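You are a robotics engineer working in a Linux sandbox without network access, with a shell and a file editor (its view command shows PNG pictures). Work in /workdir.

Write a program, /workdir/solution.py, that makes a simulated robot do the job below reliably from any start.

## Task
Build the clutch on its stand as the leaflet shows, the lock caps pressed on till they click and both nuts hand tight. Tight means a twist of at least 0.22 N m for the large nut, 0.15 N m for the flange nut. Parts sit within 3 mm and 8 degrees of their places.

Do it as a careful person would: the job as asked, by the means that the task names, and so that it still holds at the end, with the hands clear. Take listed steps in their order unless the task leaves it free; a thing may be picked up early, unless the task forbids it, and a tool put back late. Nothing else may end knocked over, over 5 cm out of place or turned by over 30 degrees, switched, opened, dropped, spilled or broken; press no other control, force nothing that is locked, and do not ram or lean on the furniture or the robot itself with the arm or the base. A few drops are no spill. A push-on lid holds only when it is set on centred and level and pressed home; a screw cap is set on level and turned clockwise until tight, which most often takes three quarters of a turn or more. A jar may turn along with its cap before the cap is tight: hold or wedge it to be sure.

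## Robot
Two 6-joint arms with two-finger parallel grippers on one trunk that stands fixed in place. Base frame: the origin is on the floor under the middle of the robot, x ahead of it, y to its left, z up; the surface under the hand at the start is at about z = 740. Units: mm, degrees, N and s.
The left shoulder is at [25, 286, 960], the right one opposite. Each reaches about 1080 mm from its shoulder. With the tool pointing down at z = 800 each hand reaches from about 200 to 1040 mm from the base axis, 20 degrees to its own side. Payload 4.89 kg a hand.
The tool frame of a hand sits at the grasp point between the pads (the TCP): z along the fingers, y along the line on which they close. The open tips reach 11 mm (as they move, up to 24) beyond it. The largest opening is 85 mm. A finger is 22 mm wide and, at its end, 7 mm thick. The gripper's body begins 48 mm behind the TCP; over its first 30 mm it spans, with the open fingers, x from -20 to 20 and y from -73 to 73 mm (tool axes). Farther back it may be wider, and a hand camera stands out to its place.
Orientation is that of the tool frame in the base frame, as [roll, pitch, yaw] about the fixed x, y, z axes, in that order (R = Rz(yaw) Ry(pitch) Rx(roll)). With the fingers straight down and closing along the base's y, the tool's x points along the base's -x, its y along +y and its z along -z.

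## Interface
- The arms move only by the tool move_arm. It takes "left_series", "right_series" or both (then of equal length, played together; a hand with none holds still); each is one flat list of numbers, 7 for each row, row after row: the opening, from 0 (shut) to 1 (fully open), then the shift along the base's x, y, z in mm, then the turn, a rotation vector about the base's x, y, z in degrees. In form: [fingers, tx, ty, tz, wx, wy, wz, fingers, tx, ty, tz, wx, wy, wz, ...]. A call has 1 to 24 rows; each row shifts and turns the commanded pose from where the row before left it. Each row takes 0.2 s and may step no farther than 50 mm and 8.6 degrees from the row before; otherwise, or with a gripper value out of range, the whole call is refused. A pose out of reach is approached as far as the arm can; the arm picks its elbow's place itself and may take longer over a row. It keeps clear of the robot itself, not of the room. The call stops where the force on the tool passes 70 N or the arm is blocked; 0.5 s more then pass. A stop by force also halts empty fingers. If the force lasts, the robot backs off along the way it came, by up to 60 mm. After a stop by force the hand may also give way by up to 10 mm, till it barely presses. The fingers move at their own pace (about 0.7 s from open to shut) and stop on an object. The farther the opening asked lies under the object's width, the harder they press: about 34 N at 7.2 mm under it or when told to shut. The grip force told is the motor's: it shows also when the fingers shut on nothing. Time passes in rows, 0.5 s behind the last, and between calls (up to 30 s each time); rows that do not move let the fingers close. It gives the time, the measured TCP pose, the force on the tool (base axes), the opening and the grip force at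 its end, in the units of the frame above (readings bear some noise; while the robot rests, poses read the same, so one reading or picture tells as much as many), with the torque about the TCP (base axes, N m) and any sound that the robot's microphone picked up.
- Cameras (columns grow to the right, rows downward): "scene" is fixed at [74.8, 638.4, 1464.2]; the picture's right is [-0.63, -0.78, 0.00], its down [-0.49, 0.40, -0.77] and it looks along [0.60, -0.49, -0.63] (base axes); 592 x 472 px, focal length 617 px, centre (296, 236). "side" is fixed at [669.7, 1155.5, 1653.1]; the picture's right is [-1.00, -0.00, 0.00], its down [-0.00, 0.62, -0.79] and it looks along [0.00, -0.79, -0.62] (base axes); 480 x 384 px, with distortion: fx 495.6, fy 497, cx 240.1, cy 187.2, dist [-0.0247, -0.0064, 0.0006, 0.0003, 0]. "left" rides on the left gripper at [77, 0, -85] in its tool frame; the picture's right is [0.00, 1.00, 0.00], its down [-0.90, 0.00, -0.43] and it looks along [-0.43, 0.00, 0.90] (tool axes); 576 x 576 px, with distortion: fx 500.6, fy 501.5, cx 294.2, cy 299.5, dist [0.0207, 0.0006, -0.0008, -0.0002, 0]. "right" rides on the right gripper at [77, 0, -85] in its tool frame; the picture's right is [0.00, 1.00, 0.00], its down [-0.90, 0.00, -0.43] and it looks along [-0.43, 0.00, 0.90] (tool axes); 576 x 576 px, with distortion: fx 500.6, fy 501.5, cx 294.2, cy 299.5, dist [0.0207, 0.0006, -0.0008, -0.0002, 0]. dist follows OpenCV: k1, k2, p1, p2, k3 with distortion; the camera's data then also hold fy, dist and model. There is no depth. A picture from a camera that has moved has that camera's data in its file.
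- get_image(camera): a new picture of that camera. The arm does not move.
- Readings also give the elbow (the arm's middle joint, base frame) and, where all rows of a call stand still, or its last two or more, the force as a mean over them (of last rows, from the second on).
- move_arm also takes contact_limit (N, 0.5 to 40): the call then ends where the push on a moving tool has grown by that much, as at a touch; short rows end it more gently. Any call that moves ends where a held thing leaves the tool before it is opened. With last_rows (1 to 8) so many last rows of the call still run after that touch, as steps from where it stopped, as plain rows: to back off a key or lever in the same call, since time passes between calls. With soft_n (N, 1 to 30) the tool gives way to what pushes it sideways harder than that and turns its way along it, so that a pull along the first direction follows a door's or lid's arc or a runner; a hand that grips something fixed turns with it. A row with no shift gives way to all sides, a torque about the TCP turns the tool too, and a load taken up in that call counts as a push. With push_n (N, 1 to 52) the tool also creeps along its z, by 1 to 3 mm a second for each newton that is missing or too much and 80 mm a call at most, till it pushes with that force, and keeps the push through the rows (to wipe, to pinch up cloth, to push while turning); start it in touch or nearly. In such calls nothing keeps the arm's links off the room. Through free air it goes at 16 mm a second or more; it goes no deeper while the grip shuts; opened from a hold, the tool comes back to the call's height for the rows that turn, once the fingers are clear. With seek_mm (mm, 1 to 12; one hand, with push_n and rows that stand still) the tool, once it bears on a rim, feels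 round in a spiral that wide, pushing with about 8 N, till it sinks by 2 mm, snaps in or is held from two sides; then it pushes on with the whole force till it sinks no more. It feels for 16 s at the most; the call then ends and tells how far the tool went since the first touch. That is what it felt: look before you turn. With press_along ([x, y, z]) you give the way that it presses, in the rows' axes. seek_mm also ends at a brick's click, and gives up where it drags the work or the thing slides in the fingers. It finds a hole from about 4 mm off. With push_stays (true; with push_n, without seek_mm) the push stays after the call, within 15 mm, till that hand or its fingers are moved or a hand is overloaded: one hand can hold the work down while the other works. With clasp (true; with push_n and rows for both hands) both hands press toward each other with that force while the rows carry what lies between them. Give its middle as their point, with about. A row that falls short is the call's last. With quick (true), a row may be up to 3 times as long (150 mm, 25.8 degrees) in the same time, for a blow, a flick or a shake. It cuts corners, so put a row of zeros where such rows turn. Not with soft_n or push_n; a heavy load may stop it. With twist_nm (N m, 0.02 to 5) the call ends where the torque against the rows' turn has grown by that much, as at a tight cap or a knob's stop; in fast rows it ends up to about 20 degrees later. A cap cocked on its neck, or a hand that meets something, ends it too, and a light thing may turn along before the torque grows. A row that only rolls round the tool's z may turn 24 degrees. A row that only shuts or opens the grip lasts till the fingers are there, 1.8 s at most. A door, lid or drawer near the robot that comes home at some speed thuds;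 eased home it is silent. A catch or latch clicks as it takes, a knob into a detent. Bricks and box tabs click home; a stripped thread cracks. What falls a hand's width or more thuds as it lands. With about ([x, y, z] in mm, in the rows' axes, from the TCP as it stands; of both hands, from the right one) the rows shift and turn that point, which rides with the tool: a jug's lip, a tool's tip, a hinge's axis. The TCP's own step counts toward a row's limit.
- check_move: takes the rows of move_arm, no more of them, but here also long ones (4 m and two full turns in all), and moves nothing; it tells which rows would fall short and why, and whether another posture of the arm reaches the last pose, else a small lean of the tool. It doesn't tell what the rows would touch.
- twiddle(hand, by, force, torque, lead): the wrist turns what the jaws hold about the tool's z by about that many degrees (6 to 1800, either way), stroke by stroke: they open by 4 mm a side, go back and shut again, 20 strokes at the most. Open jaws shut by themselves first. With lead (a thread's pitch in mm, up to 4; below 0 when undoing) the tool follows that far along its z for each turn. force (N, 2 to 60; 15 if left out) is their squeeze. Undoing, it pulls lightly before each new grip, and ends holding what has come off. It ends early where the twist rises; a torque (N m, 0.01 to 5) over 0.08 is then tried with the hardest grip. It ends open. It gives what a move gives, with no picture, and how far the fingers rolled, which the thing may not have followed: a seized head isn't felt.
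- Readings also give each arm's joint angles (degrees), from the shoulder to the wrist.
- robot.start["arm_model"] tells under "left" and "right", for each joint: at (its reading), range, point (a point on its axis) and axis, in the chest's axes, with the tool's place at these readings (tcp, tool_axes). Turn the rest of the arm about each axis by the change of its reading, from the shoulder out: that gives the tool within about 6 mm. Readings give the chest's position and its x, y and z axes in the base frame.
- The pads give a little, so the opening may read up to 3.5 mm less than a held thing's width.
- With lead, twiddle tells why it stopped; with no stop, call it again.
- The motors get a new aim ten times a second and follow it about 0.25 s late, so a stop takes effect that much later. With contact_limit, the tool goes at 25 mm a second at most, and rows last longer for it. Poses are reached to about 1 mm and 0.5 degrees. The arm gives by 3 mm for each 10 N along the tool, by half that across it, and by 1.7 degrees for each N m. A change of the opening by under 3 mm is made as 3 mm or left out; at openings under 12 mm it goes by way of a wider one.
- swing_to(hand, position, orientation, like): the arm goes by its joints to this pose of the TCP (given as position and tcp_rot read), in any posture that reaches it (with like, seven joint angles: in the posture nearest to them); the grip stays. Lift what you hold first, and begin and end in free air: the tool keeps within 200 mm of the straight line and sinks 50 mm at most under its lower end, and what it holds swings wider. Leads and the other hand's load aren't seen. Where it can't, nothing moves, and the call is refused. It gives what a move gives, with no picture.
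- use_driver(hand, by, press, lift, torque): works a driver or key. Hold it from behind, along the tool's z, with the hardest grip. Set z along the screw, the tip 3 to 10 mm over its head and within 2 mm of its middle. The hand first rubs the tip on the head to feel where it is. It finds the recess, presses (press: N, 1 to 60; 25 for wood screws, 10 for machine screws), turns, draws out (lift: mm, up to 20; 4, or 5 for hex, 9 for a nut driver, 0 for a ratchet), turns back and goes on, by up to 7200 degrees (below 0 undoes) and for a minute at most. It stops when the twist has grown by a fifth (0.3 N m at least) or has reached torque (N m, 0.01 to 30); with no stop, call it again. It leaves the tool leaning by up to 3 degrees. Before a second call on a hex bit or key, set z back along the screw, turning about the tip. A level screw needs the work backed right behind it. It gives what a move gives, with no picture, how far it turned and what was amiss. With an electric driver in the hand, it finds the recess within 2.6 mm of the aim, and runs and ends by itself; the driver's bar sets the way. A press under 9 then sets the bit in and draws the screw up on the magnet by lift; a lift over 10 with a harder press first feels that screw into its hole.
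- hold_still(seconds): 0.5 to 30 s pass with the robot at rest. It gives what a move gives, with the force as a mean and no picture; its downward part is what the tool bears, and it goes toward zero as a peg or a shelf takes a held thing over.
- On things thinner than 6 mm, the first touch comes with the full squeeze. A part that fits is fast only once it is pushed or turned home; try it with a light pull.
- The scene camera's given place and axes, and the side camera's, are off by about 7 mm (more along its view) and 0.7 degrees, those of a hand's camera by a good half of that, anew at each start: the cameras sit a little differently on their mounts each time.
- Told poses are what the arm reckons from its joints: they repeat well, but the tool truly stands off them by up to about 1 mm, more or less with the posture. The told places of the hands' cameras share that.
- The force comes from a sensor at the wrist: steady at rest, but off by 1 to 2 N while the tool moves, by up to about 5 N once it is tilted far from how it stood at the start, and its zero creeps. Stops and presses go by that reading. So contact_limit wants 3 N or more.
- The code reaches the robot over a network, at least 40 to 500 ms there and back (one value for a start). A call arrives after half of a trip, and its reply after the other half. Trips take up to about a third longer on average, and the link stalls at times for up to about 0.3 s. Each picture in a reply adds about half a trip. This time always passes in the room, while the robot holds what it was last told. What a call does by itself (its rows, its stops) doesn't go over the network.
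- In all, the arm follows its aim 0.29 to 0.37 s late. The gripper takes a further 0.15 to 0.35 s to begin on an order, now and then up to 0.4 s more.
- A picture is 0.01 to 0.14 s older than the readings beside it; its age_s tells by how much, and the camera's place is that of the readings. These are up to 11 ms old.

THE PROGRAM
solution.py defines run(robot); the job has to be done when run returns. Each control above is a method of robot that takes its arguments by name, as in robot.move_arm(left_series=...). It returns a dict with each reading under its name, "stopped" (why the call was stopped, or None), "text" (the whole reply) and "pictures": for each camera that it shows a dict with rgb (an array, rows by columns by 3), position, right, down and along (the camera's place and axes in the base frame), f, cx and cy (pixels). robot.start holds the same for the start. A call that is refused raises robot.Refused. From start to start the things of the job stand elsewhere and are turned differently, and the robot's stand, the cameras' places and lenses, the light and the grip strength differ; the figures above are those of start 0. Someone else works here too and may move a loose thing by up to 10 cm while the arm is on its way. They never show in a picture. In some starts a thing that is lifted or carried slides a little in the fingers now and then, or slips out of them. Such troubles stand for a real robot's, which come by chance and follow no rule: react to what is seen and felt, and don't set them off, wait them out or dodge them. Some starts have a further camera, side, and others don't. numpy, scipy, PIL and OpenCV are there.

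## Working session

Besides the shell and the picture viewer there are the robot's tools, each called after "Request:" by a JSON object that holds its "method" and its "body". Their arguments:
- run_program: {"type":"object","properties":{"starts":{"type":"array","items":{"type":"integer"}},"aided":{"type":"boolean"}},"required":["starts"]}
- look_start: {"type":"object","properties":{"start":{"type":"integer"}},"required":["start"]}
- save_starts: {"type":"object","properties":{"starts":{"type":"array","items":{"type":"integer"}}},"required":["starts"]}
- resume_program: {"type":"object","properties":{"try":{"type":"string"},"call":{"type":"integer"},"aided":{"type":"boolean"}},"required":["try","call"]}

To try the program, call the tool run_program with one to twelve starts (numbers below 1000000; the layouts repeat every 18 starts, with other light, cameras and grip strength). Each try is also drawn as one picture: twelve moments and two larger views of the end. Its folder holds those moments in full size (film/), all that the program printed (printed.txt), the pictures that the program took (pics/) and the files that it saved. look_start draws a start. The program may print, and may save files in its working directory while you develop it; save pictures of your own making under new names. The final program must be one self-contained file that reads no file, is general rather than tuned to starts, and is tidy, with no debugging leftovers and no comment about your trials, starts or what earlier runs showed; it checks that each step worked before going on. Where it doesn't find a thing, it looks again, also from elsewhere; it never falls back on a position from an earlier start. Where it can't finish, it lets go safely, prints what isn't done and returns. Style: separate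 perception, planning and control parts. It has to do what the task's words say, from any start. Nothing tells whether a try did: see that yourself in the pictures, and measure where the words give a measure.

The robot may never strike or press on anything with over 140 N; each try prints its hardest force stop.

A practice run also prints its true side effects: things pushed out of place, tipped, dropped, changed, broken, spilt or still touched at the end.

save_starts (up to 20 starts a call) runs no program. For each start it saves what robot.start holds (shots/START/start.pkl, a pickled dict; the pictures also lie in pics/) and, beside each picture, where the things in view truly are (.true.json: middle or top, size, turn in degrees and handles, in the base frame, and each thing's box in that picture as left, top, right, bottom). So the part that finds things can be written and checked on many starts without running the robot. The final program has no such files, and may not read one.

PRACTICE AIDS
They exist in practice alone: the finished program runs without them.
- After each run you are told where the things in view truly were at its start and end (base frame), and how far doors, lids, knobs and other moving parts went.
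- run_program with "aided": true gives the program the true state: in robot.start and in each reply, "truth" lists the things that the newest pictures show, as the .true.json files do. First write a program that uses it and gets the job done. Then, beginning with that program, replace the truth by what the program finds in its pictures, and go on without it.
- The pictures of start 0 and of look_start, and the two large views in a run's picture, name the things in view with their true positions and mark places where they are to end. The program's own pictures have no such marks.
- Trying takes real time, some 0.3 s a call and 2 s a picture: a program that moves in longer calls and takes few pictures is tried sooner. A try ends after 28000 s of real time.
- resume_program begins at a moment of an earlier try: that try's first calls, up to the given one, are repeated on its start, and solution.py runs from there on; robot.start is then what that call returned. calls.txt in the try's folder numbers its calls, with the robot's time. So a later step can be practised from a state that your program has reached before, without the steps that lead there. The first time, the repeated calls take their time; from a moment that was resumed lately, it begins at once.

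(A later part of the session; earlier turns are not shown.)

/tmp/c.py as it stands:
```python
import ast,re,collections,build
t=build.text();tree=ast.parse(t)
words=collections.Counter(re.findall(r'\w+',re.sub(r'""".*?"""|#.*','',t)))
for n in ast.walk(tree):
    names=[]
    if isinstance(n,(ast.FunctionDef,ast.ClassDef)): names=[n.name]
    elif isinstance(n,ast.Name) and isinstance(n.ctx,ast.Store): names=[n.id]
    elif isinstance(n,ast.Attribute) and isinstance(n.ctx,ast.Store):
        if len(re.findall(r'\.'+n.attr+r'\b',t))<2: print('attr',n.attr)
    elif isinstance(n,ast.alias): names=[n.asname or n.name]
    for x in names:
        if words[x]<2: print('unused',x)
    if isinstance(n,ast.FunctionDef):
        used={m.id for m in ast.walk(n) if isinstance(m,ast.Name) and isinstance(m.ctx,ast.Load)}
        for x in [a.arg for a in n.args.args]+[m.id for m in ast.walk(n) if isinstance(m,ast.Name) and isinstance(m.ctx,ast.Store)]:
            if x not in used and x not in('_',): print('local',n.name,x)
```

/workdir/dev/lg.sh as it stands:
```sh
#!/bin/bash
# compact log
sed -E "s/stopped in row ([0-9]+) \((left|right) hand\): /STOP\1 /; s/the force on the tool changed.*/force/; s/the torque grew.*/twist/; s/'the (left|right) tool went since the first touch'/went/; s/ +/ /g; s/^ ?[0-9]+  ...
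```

```bash
cd /workdir/src; cat 60_job.py; cat ../dev/lib.py
```

```text
# ======================================================================================
# The job
# ======================================================================================

TRIES = 7           # for each step
SEATED = 2.3        # how far any point of a part may be off its place


class Unfinished(Exception):
    """The job cannot go on."""


class Job:
    def __init__(self, robot):
        self.workers = {side: Worker(Arm(robot, side)) for side in ("left", "right")}
        self.worker = self.workers["left"]
        self.scene = None
        self.to_do = list(STEPS)

    def run(self):
        try:
            self.get_to_know_the_bench()
            while self.to_do:
                self.carry_out(self.to_do[0])
                print(f"done: {self.to_do.pop(0).kind.name}")
        except Exception as why:    # whatever it is, the hand has to let go safely
            print(f"cannot go on: {why!r}")
            self.recover()
        with suppress(Setback):
            self.worker.park()
        print("not done: " + ", ".join(step.kind.name for step in self.to_do) if self.to_do else "the clutch is built")

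    def use(self, side):
        """Hands the bench over to one arm."""
        if self.worker is not self.workers[side]:
            self.worker.park()
            self.worker = self.workers[side]
        return self.worker

    def worker_at(self, point):
        aside = point[1] - self.scene.stand.centre[1]
        return self.worker if abs(aside) < 60 else self.use("left" if aside > 0 else "right")

    # ---- finding things --------------------------------------------------------------

    def get_to_know_the_bench(self):
        for side, way in (("right", -Y), ("left", Y)):
            worker = self.use(side)
            stand = self.calibrate(worker)
            worker.planner.scene = self.scene = self.scene or Scene(stand)
            worker.arm.offset = self.scene.stand.pose.p - stand.pose.p
            self.find_board(worker, way)

    def calibrate(self, worker):
        """Finds the stand with one arm's camera, and from several sides of it how that camera is mounted."""
        arm, planner = worker.arm, worker.planner
        places = [self.scene.stand.pose.p] if self.scene else []
        for place in places + [np.array([x, y, planner.level]) for y in (0, 250, -250) for x in (640, 450, 820)]:
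            for view in worker.look_at(place, FAR, 1):
                view.mat = arm.mat = view.mat_tint()
                stand = find_stand(view, planner.level)
                if not stand:
                    continue
                tools, views = [], []
                for tool in planner.round_the_stand(arm.camera, stand):
                    worker.travel(tool, LOOK_HEIGHT)
                    tools.append(arm.tool)
                    views.append(arm.look())
                found = calibrate(views, stand)
                if found:
                    arm.learn_rig(tools, views)
                    arm.mount, stand = calibrate(views, stand, worker.feel_level(found[1]))
                    return stand
        raise Unfinished("the stand is not to be seen")

    def find_board(self, worker, way):
        """Finds the board on one side of the stand, and the parts around it."""
        scene = self.scene
        for ahead, aside in product((0, -130, 130), (260, 400)):
            for view in worker.look_at(scene.stand.pose.p + ahead * X + aside * way, FAR, 1):
                board = find_board(view, scene.level)
                if not board or (board.centre - scene.stand.centre) @ way < 0:
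                    continue
                views = [view for place in quarters(board) for view in worker.look_at(place, MIDDLING, 1)]
                board = max((fit_level(Body(kind, board.pose), views) for kind in BOARDS), key=score_of)
                if board.score > 0.3:
                    scene.boards.append(board)
                    scene.search(views, [kind for kind in PARTS if home_of(kind) is board.kind])
                    return
        raise Unfinished("a parts board is not to be seen")

    def sweeps(self, kind):
        """Lists of places to look at for a missing part, the likeliest first."""
        scene = self.scene
        boards = sorted(scene.boards, key=lambda board: board.kind is not home_of(kind))
        clutch = [*scene.stand.pose.p + polar(100, np.arange(45, 360, 90)), scene.stand.centre]
        for body in [body for body in scene.lost[::-1] if body.kind is kind][:2]:
            near_the_stand = length(body.centre - scene.stand.centre) < 150
            yield [flat(body.centre) + Z * scene.level] + (clutch if near_the_stand else [])
        yield quarters(boards[0])
        yield clutch
        yield quarters(boards[1])
        low, high = scene.area.min(0), scene.area.max(0)
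        for y in np.linspace(low[1] - 40, high[1] + 40, 7)[::1 if boards[0].centre[1] < boards[1].centre[1] else -1]:
            yield [np.array([x, y, scene.level]) for x in np.linspace(low[0], high[0] + 100, 4)]

    def look_for(self, kind, places):
        """Looks at one place after another till a further part of the kind shows. Returns all that might be one."""
        scene, leads = self.scene, []
        for place in places:
            if scene.wanting(kind) and not any(body in scene.trusted() for body in leads):
                clutch = length(place - scene.stand.centre) < 5
                views = self.worker_at(place).look_at(place, CLOSE if clutch else MIDDLING)
                leads += scene.search(views, [kind])
                if clutch and scene.wanting(kind):
                    leads += scene.comb_clutch(views, kind)
        return leads

    def locate(self, kind):
        """A loose part of the kind, measured from close by; first of all one that has fallen on to the stand."""
        scene, leads = self.scene, []
        scene.refuted.clear()
        for places in chain([[]], self.sweeps(kind)):
            leads += self.look_for(kind, places)
            for _ in range(3):
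                choice = scene.parts(kind) or [body for body in leads if not body.is_among(scene.refuted)]
                choice.sort(key=lambda body: -body.score - scene.on_the_stand(body.centre))
                part = choice and self.inspect(choice[0])
                if part:
                    return part
        for body in ranked(scene.refuted)[:2]:
            scene.refuted.clear()
            part = body.score > FAINT and self.inspect(body, FAINT)
            if part:
                return part
        raise Unfinished(f"no {kind.name} is to be seen")

    def inspect(self, part, bar=LIKELY):
        """Looks at a part and its neighbours from close by. Returns it if it is there."""
        scene = self.scene
        scene.forget(part)
        views = self.worker_at(part.centre).look_at(part.centre)
        scene.review(views)
        seen = Body(part.kind, part.pose)
        if views:
            seen = scene.corrected(scene.recognise(part.kind, part.centre, views, [part]), views)
        if not (seen.score > bar and scene.admit(seen)):
            scene.refuted += [Body(part.kind, part.pose), seen]
            scene.lost += [part] if part.score > SURE else []
        scene.search(views, bar=0.5)
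        return seen if seen in scene.loose else None

    # ---- building --------------------------------------------------------------------

    def put_aside(self, part):
        """Moves a part to a free spot, and stands it up as far as one grasp allows. Tells whether there was a way."""
        worker = self.worker
        planner = worker.planner
        grasps = planner.grasps(part)
        grasps.sort(key=lambda grasp: grasp.cost + planner.righting(grasp.held, grasp.width)[0])
        for grasp in islice(filter(planner.open_above, grasps), 10):
            tool = planner.to_set_down(grasp.held, grasp.width, part.centre, part)
            if tool:
                print(f"  laying the {part.kind.name} down anew")
                worker.take(grasp)
                worker.lift()
                worker.set_down(planner.to_set_down(worker.held, grasp.width, part.centre) or tool)
                return True
        return False

    def fetch(self, step):
        """Takes a part for the step in a way in which it can go on. Returns how it will be turned against its seat."""
        for _ in range(6):
            part = self.locate(step.kind)
            planner = self.worker.planner
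            neighbours = [other for other in self.scene.loose if other is not part and other.near(part, 20)]
            on_top = [other for other in neighbours if other.covers(part)]
            plan = None if on_top else planner.to_seat(planner.grasps(part), step)
            if plan:
                self.worker.take(plan[0])
                self.worker.lift()
                return plan[1]
            if on_top or not self.put_aside(part):
                if not any(seen and self.put_aside(seen) for seen in map(self.inspect, on_top or neighbours)):
                    self.scene.suspect.append(part)
                    break
        raise Setback(f"there is no way to take the {step.kind.name}")

    def look_at_seat(self, step):
        """The step's part if it is at or over its seat."""
        scene = self.scene
        views = self.worker.look_at(scene.frame(step.host) @ step.seat @ step.kind.shape.centre)
        scene.track_clutch(views, [Body(step.kind, scene.frame(step.host) @ step.seat)])
        if step.kind is LARGE_NUT:
            scene.refit_plate(views)
        seated = Body(step.kind, scene.frame(step.host) @ step.seat)
        hints = [seated.moved(Z * height) for height in np.arange(0, min(step.lead, 26) + 1, 2.5)]
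        part = scene.recognise(step.kind, seated.centre, views, hints)
        return part if part.score > LIKELY else None

    def carry_out(self, step):
        part, fast = None, not (step.click or step.torque)
        for worker in self.workers.values():
            worker.arm.heard.clear()
        for _ in range(TRIES):
            left = Body(step.kind, self.scene.frame(step.host) @ step.seat)
            try:
                if part is None:
                    twist = self.fetch(step)
                    self.worker.insert(step, twist)
                elif step.torque:
                    self.worker.take(self.worker.planner.grasps(part)[0])
                else:
                    fast = self.worker.press(part, step) or fast
                if step.torque:
                    fast = self.worker.screw(step)
                if self.worker.held:
                    self.worker.let_go()
            except Setback as why:
                print(f"  {why}")
                left = self.recover()
            part = self.look_at_seat(step)
            if left and not part:
                self.scene.lost.append(left)
                self.look_for(left.kind, next(self.sweeps(left.kind)))
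            if part:
                seat = self.scene.frame(step.host) @ step.seat
                if fast and step.misfit(part, seat) < SEATED:
                    self.scene.built.append(part)
                    return
                over = step.misfit(part, seat.moved(Z * (part.pose.p - seat.p)[2])) < SEATED
                if not (over and (step.torque or step.press is not None)):
                    print(f"  the {step.kind.name} does not sit right")
                    self.scene.loose.append(Body(part.kind, part.pose, 1.0))
                    part = None
        raise Unfinished(f"the {step.kind.name} would not go on")

    def recover(self):
        """Frees the hand and sets down what it still holds. Returns the part if that was lost instead."""
        worker, arm = self.worker, self.worker.arm
        if worker.held:
            with suppress(Setback):
                worker.check_hold()
                arm.shift(Z * 25, speed=25, contact_limit=25)
                back = worker.grasp.part.pose @ worker.held.pose.inverse()
                if not arm.stopped:
                    worker.set_down(worker.planner.to_set_down(worker.held, worker.grasp.width, back.p) or back)
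        fallen = worker.held and worker.load
        if fallen:
            arm.grip(worker.grasp.width + RELEASE_GAP)
            worker.held = None
        arm.shift(25 * (-arm.tool.axis if arm.tool.tilt > 140 else Z), speed=25)
        return fallen


def run(robot):
    Job(robot).run()
import sys,pickle,time,glob,os
sys.path.insert(0,'/workdir/dev')
import build
_t=build.text(); open('/tmp/lib_all.py','w').write(_t); exec(compile(_t,'/tmp/lib_all.py','exec'))
from mont import mont
from truth import things
np.set_printoptions(precision=2,suppress=True,linewidth=200)
exec(open('/workdir/dev/draw.py').read())
def old_view(e,mount=Pose()):
    p=e['pic'];r=e['read'];s=e['side']
    C=Rotation.from_matrix(np.stack([p['right'],p['down'],p['along']],1)).as_matrix()
    tool=Pose(r[s+'_position'],Rotation.from_euler('xyz',r[s+'_tcp_rot'],degrees=True).as_matrix())
    v=View(p,Pose(p['position'],C),mount,finger_bodies(tool,r[s+'_grip_width']));v.tool=tool;v.e=e
    return v
KIND={'clutch stand':STAND,'drive plate':PLATE,'clutch drum':DRUM,'retaining ring':RING,'brass spacer':SPACER,'thick washer':WASHER,'clutch shoe':SHOE,'rubber damper':DAMPER,'clutch spring':SPRING,'large nut':LARGE_NUT,'flange nut':FLANGE_NUT,'lock cap':CAP}
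BYNAME={k.name:k for k in (*PARTS,*BOARDS,STAND,FINGER)};BYNAME.update(plate=PLATE,ring=RING,cap=CAP)
_P0=pickle.load(open('/workdir/shots/0/start.pkl','rb'))['pictures']['left']
def kept(f):
    d=pickle.load(open(f,'rb'));v=View({**_P0,'rgb':d['rgb']},Pose(*d['pose']),Pose(),[Body(FINGER,Pose(*x)) for x in d['fingers']])
    B=lambda L:[Body(BYNAME[k],Pose(p,R)) for k,p,R in L]
    return v,B(d['bodies']),B(d['others'])
import json
from PIL import Image
def pic_view(f,mount=Pose(),width=None,rig=None):
    p=json.load(open(f[:-4]+'.json'));p['rgb']=np.array(Image.open(f).convert('RGB'));t=told_pose(p)
    return View(p,t,mount,finger_bodies(t@rig.inverse(),width) if rig else ())
def _B(t): return Body(BYNAME[t[0]],Pose(t[1],t[2]),t[3])
def rundir(r): return glob.glob('/workdir/runs/%03d_*'%r)[0] if isinstance(r,int) else '/workdir/runs/%03d_start%d'%r
def mkscene(L):
    sc=Scene(_B(L[0][0]));sc.built,sc.boards,sc.loose=[[_B(t) for t in l] for l in L];return sc
def reach_of(r,side):
    s=int(rundir(r).split('start')[1]);f='/workdir/shots/%d/start.pkl'
    st=pickle.load(open(f%s if os.path.exists(f%s) else f%(s%18),'rb'))
    return Reach(st['arm_model'][side],Pose(st['chest position'],np.array(st['chest axes']).T))
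def state(r,k):
    S=pickle.load(open(rundir(r)+'/s%02d.pkl'%k,'rb'));return mkscene(S['scene']),S
def V(r,n):
    d=pickle.load(open(rundir(r)+'/v%03d.pkl'%n,'rb'));tool=Pose(*d['tool'])
    v=View({**_P0,'rgb':cv2.imdecode(d['jpg'],1)},Pose(*d['pose']),Pose(),finger_bodies(tool,d['width']),d['mat'])
    v.focal,v.middle,v.distortion=d['lens'];v.tool=tool;v.d=d;v.n=n;v.scene=d['scene'] and mkscene(d['scene'])
    v.load=d['held'] and _B(d['held']).at(tool@_B(d['held']).pose)
    return v
def RES(r,n):
    t=pickle.load(open(rundir(r)+'/r%03d.pkl'%n,'rb'));return [V(r,k) for k in t[0]],_B(t[1]),t
def P(R,n):
    f=glob.glob(rundir(R)+'/pics/%03d_*.png'%n)
    return pic_view(f[0]) if f else None
def pics(R,a,b): return [(n,v) for n in range(a,b) for v in [P(R,n)] if v]
def crop(v,c,half,size=280,g=0.7):
    return np.uint8(255*(overlay(v,[centred(CAP,np.array(c,float),np.eye(3))],size,dots=False,half=half*v.scale(np.array(c,float)))/255.)**g)
def rebuild(R,xy,upto,ns):
    """scene and view maker of a run without hook (right arm)"""
    L=[v for n,v in pics(R,1,60)][:7];mat=L[0].mat_tint()
    for v in L: v.mat=mat
    mount,stand=calibrate(L[1:],Body(STAND,Pose((*xy,740))))
    tool=Pose(np.zeros(3));rig=Pose((77,0,-85),Rotation.from_matrix(np.array([(0,1,0),(-.9,0,-.43),(-.43,0,.9)]).T).as_matrix())
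    def view(n,w=85):
        v=pic_view(glob.glob(rundir(R)+'/pics/%03d_*.png'%n)[0],mount,w,rig);v.mat=mat;v.n=n;v.tool=v.told@rig.inverse();return v
    vs=[view(n) for n in ns];top=None
    for yaw in range(0,120,3):
        f=upright(stand.pose.p,yaw);s=sum(judged(b,outlines_of(b,vs)).score for b in [Body(st.kind,f@st.seat) for st in STEPS[8:11]])
        top=max(top or (0,0),(s,yaw))
    sc=Scene(stand);sc.built+=[Body(st.kind,upright(stand.pose.p,top[1])@st.seat) for st in STEPS[:upto]];sc.track_clutch(vs)
    return sc,view
```

```bash
cd /workdir; tail -5 solution.py; grep -c -E "pickle|open\(|_N\[" solution.py; awk 'length>120' solution.py | wc -l; dev/py /tmp/c.py; cat dev/build.py; nproc; ls runs | tail -12
```

```text
        return fallen


def run(robot):
    Job(robot).run()
0
0
unused __matmul__
import glob,sys,os
def text(upto='99'):
    return '\n\n'.join(open(f).read().rstrip('\n')+'\n' for f in sorted(glob.glob('/workdir/src/*.py')) if os.path.basename(f)[:2]<=upto)
if __name__=='__main__':
    t=text()
    for f in sys.argv[1:]: t+='\n\n'+open(f).read()
    open('/workdir/solution.py','w').write(t); compile(t,'solution.py','exec'); print(len(t.splitlines()),'lines')
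2
038_start83
038_start84
038_start85
038_start86
039_start75
039_start76
039_start78
039_start79
039_start80
039_start82
039_start83
039_start84
```

```bash
cd /workdir; for s in 76 84 79 80; do echo == $s; W=140 dev/lg.sh 039_start$s | grep -v track | awk '/DROP shoe/{f=1} f' | tail -32; done
```

```text
== 76
1336 c591 take shoe w 31 gap 10 cost 1.7 spare 0.8 lean 15 yaw -47 held [0.57 -3.79 21.76]
1349 c596 grip 21.4 -> 31.4 [660.67 47.04 819.72] [-1.9 -0.5 2.9]
1349 c597 hold 597 s 0.49 moved [0.75 0.07 -0.41] [0.11 -0.52 -1.04] w 31.4
1353 c599 send {} p [647.67 47.74 883.52] roll -63.1 F [1.3 0.1 0.9] T [-0.01 0.15 -0.02] w 21.1 STOP4 the held thing left the tool; the com
1353 c599 >> the shoe has slipped from the fingers
1363 c605 rec [603, 605] shoe c(658.0 48.7 798.66) yaw 28.3 tilt 17.8 s 0.54 d [8.82 2.8 7.75] gap 3.3
1363 c605 >> the shoe does not sit right
1371 c609 rec [607, 609] shoe c(658.1 48.6 798.77) yaw 28.2 tilt 18.1 s 0.54 d [0.11 -0.11 0.11] gap 3.4
1371 c609 take shoe w 31 gap 10 cost 1.6 spare 1.5 lean 20 yaw -63 held [1.22 -3.8 21.03]
1382 c614 grip 21.4 -> 31.4 [668.67 48.94 817.62] [1. 0.4 1.9]
1382 c615 hold 615 s 0.53 moved [-0.45 0.19 0.4 ] [-1.45 -0.1 -1.14] w 31.4
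1388 c619 hold 619 s 0.51 moved [0.19 -0.04 0.03] [-0.54 -0.22 -0.4 ] w 31.4
1393 c621 send {cl: 6} p [655.27 46.44 823.72] roll -74.9 F [1.3 0.7 -1.2] T [-0.12 0.19 0.01] w 31.4 STOP9 force
1410 c622 send {'push_n': 10, 'seek_mm': 2.5} p [655.47 44.84 822.42] roll -76.4 F [8.2 -5.3 5.8] T [-0.22 0.1 0.18] w 31.4 {went: [-0.1, -1
1410 c622 inserted [-0.32 0.24 9.95] F [8.2 -5.3 5.8]
1413 c624 >> the arm did not get where it was sent
1423 c629 rec [627, 629] shoe c(654.7 47.1 799.27) yaw 36.2 tilt 18.2 s 0.56 d [5.64 1. 8.36] gap 3.5
1423 c629 >> the shoe does not sit right
1431 c633 rec [631, 633] shoe c(654.6 46.9 799.25) yaw 36.1 tilt 18.2 s 0.56 d [-0.06 -0.2 -0.02] gap 3.5
1431 c633 take shoe w 31 gap 10 cost 1.5 spare 1.5 lean 20 yaw -55 held [1.02 -3.79 21.04]
1441 c638 grip 21.4 -> 31.4 [665.37 49.94 818.82] [1.5 -1.3 1.7]
1441 c639 hold 639 s 0.52 moved [0.28 0.06 -0.58] [-0.16 0.46 -0.04] w 31.4
1447 c643 hold 643 s 0.52 moved [-0.17 0.01 0.35] [0.85 -0.23 -0.07] w 31.4
1451 c645 send {cl: 6} p [652.37 46.44 825.02] roll -74.4 F [0.6 -0.5 -1.2] T [0.04 0.09 0.01] w 31.4 STOP9 force
1468 c646 send {'push_n': 10, 'seek_mm': 2.5} p [652.97 41.74 823.42] roll -70.8 F [3. 4.3 6.6] T [-0.16 0. 0.07] w 31.4 {went: [0.2, -4.7, 
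1468 c646 inserted [1.38 -6.01 10.37] F [3. 4.3 6.6]
1472 c648 >> the arm did not get where it was sent
1481 c653 rec [651, 653] shoe c(652.1 43.4 800.24) yaw 44.0 tilt 16.1 s 0.55 d [3.06 -2.34 9.34] gap 4.1
1481 c653 >> the shoe does not sit right
1490 c657 rec [655, 657] shoe c(651.7 43.7 800.91) yaw 44.4 tilt 16.1 s 0.56 d [-0.34 0.27 0.67] gap 4.6
1490 c657 >> laying the shoe down anew
1490 c657 END 16:05:50
== 84
1320 c528 rec [526, 528] shoe c(677.2 -39.3 786.86) yaw 46.0 tilt 0.0 s 0.02 d [1.57 -3.74 -4.08] gap -3.5
1330 c532 rec [530, 532] shoe c(538.7 -0.7 760.50) yaw 151.7 tilt 22.1 s 0.58 d [-3.77 0.53 -4.08] gap 1.5
1330 c532 take shoe w 31 gap 10 cost 1.3 spare 1.5 lean 23 yaw 63 held [0.11 -3.79 20.93]
1345 c538 grip 21.4 -> 31.7 [527.23 3.1 778.66] [-0.2 -0.7 1.9]
1345 c539 hold 539 s 0.44 moved [-0.32 0.02 -0.07] [-0.59 -0.13 1.13] w 31.7
1356 c544 hold 544 s 0.45 moved [0.18 -0.14 -0.2 ] [0.06 -0.19 -0.05] w 31.7
1362 c546 send {cl: 6} p [677.23 -31.4 823.96] roll -66.4 F [0.2 -1.1 -1.2] T [0.16 0.01 0. ] w 31.7 STOP9 force
1379 c547 send {'push_n': 10, 'seek_mm': 2.5} p [677.03 -35.2 822.36] roll -63.5 F [2.7 -2.8 6.6] T [-0.06 -0.14 0.03] w 31.7 {went: [-0.4, 
1379 c547 inserted [1.57 -4.46 10.02] F [2.7 -2.8 6.6]
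1392 c553 rec [551, 553] shoe c(678.4 -37.4 800.67) yaw 46.6 tilt 16.4 s 0.51 d [2.9 -1.79 9.72] gap 5.0
1392 c553 >> the shoe does not sit right
1401 c557 rec [555, 557] shoe c(678.7 -37.5 800.28) yaw 46.6 tilt 16.1 s 0.50 d [0.32 -0.13 -0.39] gap 4.6
1401 c557 >> laying the shoe down anew
1401 c557 take shoe w 31 gap 10 cost 1.4 spare 1.2 lean 16 yaw -43 held [0.57 -3.79 21.3 ]
1418 c562 grip 21.4 -> 31.2 [687.13 -34.2 819.76] [-2.7 -1.2 2.8]
1418 c563 hold 563 s 0.45 moved [0.45 -0.14 -0.61] [-0.38 0.15 -2.31] w 31.2
1431 c567 send {cl: 5} p [538.93 2.5 785.16] roll 30.7 F [0. -0.6 -0.9] T [0.08 -0.01 0. ] w 31.2 STOP8 force
1448 c574 rec [572, 574] shoe c(536.0 1.7 760.51) yaw 152.1 tilt 21.0 s 0.57 d [-5.48 2.53 -3.72] gap 1.8
1448 c574 take shoe w 31 gap 10 cost 1.7 spare 1.5 lean 21 yaw 62 held [0.58 -3.79 21.02]
1459 c579 grip 21.4 -> 31.7 [525.59 7.93 778.76] [0.1 -0.1 1.4]
1459 c580 hold 580 s 0.51 moved [0.29 0.07 -0.99] [0.01 0.24 -0.48] w 31.7
1471 c585 hold 585 s 0.53 moved [-0.04 0.06 0.37] [0.25 -0.33 -0.11] w 31.7
1476 c587 send {cl: 6} p [678.99 -34.07 823.96] roll -19.0 F [-1.1 -0.1 -1.1] T [0.02 -0.16 0.04] w 31.7 STOP9 force
1494 c588 send {'push_n': 10, 'seek_mm': 2.5} p [681.09 -33.47 822.36] roll -18.9 F [-0.9 -3.1 7.5] T [-0.18 0.05 0.02] w 31.7 {went: [1.6, 
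1496 c590 hold 590 s 0.50 moved [-0.12 -0.04 0.03] [1.53 2.97 -0.16] w 31.7
1511 c593 send {'push_n': 10, 'seek_mm': 2.5} p [680.69 -36.97 822.56] roll -18.5 F [-2. -0.1 0.9] T [-0.07 -0.05 0. ] w 31.7 STOP4 it sank 
1511 c593 inserted [2.49 -2.91 10.63] F [-2. -0.1 0.9]
1522 c599 rec [597, 599] shoe c(680.1 -35.1 799.98) yaw 40.5 tilt 17.4 s 0.53 d [4.9 0.66 9.04] gap 4.9
1522 c599 >> the shoe does not sit right
1522 c599 >> cannot go on: Unfinished('the shoe would not go on')
1532 c601 >> not done: shoe, spring, spring, spring, retaining ring, lock cap, lock cap, lock cap, spacer, drum, washer, flange nut
1532 c601 END 16:07:05
== 79
694 c324 take shoe w 31 gap 6 cost 2.5 spare 1.5 lean 1 yaw 92 held [0.05 -3.79 20.92]
702 c329 grip 21.4 -> 31.7 [754.65 23.37 823.51] [2.1 -2.1 0.3]
702 c330 hold 330 s 0.81 moved [0.04 0.28 0.09] [0.88 0.16 0.96] w 31.7
721 c339 rec [337, 339] shoe c(677.3 60.1 755.37) yaw 164.2 tilt 0.0 s 0.87 d [-0.12 0.7 -0.24] gap 0.7
721 c339 take shoe w 31 gap 10 cost 0.3 spare 1.5 lean 0 yaw 74 held [0.58 -3.79 21.02]
734 c345 grip 21.4 -> 31.7 [672.85 61.17 777.31] [0.1 -0.9 1.6]
734 c346 hold 346 s 0.83 moved [0.2 0.3 -0.33] [-0.1 0.1 0.71] w 31.7
740 c350 hold 350 s 0.82 moved [0.11 -0. -0.19] [0.27 0.19 -0.04] w 31.7
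744 c352 send {cl: 6} p [757.05 22.27 825.71] roll 71.7 F [0.6 -0.1 -1.3] T [0.01 0.07 0.02] w 31.7 STOP9 force
761 c353 send {'push_n': 10, 'seek_mm': 2.5} p [756.35 22.97 824.31] roll 70.2 F [1.6 5.2 4.5] T [0.16 -0.07 0.07] w 31.7 {went: [-0.7, 0.6,
761 c353 inserted [-0.87 -0.62 10.59] F [1.6 5.2 4.5]
772 c359 rec [357, 359] shoe c(759.3 23.3 802.86) yaw -177.3 tilt 6.1 s 0.85 d [-1.2 1.09 10.77] gap 7.3
772 c359 >> the shoe does not sit right
780 c363 rec [361, 363] shoe c(759.5 23.4 802.55) yaw -177.3 tilt 5.9 s 0.83 d [0.16 0.12 -0.31] gap 7.1
780 c363 >> laying the shoe down anew
780 c363 take shoe w 31 gap 6 cost 2.6 spare 1.5 lean 2 yaw 93 held [0.08 -3.8 20.93]
790 c368 grip 21.4 -> 31.7 [754.85 23.17 823.41] [-0.3 0.2 0.2]
790 c369 hold 369 s 0.82 moved [0.11 0.31 -0.28] [0.75 0.2 1.47] w 31.7
809 c378 rec [376, 378] shoe c(676.2 58.6 755.03) yaw 163.5 tilt 0.0 s 0.86 d [-0.47 0.28 -0.63] gap 0.3
809 c378 take shoe w 31 gap 10 cost 0.3 spare 1.5 lean 0 yaw 73 held [0.57 -3.8 21.02]
821 c384 grip 21.4 -> 31.7 [672.25 60.77 775.91] [1.3 0. 0.4]
821 c385 hold 385 s 0.84 moved [0.29 0.28 -0.65] [-0.23 -0. -0.9 ] w 31.7
827 c389 hold 389 s 0.81 moved [0.05 -0. -0.1 ] [0.15 0.1 -0.03] w 31.7
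832 c391 send {cl: 6} p [757.25 22.77 824.41] roll 69.9 F [0.3 0.3 -1.4] T [-0.05 0.03 0.02] w 31.7 STOP9 force
848 c392 send {'push_n': 10, 'seek_mm': 2.5} p [755.45 24.67 822.41] roll 68.6 F [0. -1. 0.3] T [-0.07 0.11 0. ] w 31.7 STOP4 it sank and be
850 c394 hold 394 s 0.80 moved [-0.2 -0.01 -0.26] [0.91 3.32 0.18] w 31.7
854 c396 send {cl: 6} p [757.85 21.87 828.71] roll 71.2 F [-0.2 0.1 -1.3] T [-0.02 0.03 0.03] w 31.7 STOP8 force
862 c397 send {'push_n': 10, 'seek_mm': 2.5} p [758.35 22.97 823.31] roll 71.2 F [-0.9 -0.7 0.9] T [-0.06 0.06 0.03] w 31.7 STOP4 it sank an
862 c397 inserted [0.28 0.36 10.27] F [-0.9 -0.7 0.9]
872 c403 rec [401, 403] shoe c(760.4 23.2 802.90) yaw -176.2 tilt 5.8 s 0.84 d [-0.21 1.13 10.81] gap 7.1
872 c403 >> the shoe does not sit right
872 c403 END 15:53:06
== 80
589 c255 DROP shoe [-21.38 29.33 116.49]
591 c256 >> the shoe has slipped from the fingers
604 c262 rec [260, 262] shoe c(585.8 -94.8 801.97) yaw 119.2 tilt 10.2 s 0.83 d [1.35 -9.48 11.3 ] gap 7.1
604 c262 >> the shoe does not sit right
613 c266 rec [264, 266] shoe c(585.9 -94.6 802.25) yaw 119.1 tilt 10.3 s 0.83 d [0.14 0.13 0.28] gap 7.4
613 c266 >> there is no way to take the shoe
624 c271 rec [269, 271] shoe c(587.7 -98.4 793.82) yaw 118.0 tilt 2.0 s 0.16 d [3.21 -13.04 3.15] gap 2.3
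632 c275 rec [273, 275] shoe c(585.7 -94.8 802.18) yaw 119.1 tilt 10.4 s 0.82 d [-0.2 -0.18 -0.07] gap 7.3
632 c275 >> there is no way to take the shoe
644 c280 rec [278, 280] shoe c(588.0 -98.2 792.27) yaw 118.0 tilt 5.1 s 0.14 d [3.55 -12.91 1.6 ] gap 0.5
652 c284 rec [282, 284] shoe c(585.8 -94.7 801.88) yaw 119.1 tilt 10.3 s 0.83 d [0.09 0.11 -0.3 ] gap 7.1
652 c284 >> there is no way to take the shoe
663 c289 rec [287, 289] shoe c(589.0 -97.9 791.02) yaw 119.1 tilt 7.8 s 0.13 d [4.5 -12.65 0.34] gap -1.5
671 c293 rec [291, 293] shoe c(585.9 -94.6 802.06) yaw 119.2 tilt 10.3 s 0.84 d [0.03 0.07 0.18] gap 7.3
671 c293 >> there is no way to take the shoe
682 c298 rec [296, 298] shoe c(588.1 -98.3 787.11) yaw 115.6 tilt 12.0 s 0.15 d [3.68 -13.02 -3.57] gap -7.0
691 c302 rec [300, 302] shoe c(585.7 -94.8 802.33) yaw 119.2 tilt 10.5 s 0.85 d [-0.11 -0.14 0.28] gap 7.5
691 c302 >> there is no way to take the shoe
702 c307 rec [305, 307] shoe c(589.2 -98.0 791.15) yaw 119.4 tilt 6.7 s 0.12 d [4.61 -12.55 0.47] gap -1.1
710 c311 rec [309, 311] shoe c(585.8 -94.7 802.18) yaw 119.1 tilt 10.4 s 0.84 d [0.02 0.06 -0.16] gap 7.4
710 c311 >> there is no way to take the shoe
721 c316 rec [314, 316] shoe c(589.2 -97.8 791.27) yaw 119.5 tilt 6.6 s 0.13 d [4.63 -12.62 0.6 ] gap -0.9
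721 c316 >> cannot go on: Unfinished('the shoe would not go on')
728 c318 >> not done: shoe, shoe, shoe, spring, spring, spring, retaining ring, lock cap, lock cap, lock cap, spacer, drum, washer, flange n
728 c318 END 15:48:15
```

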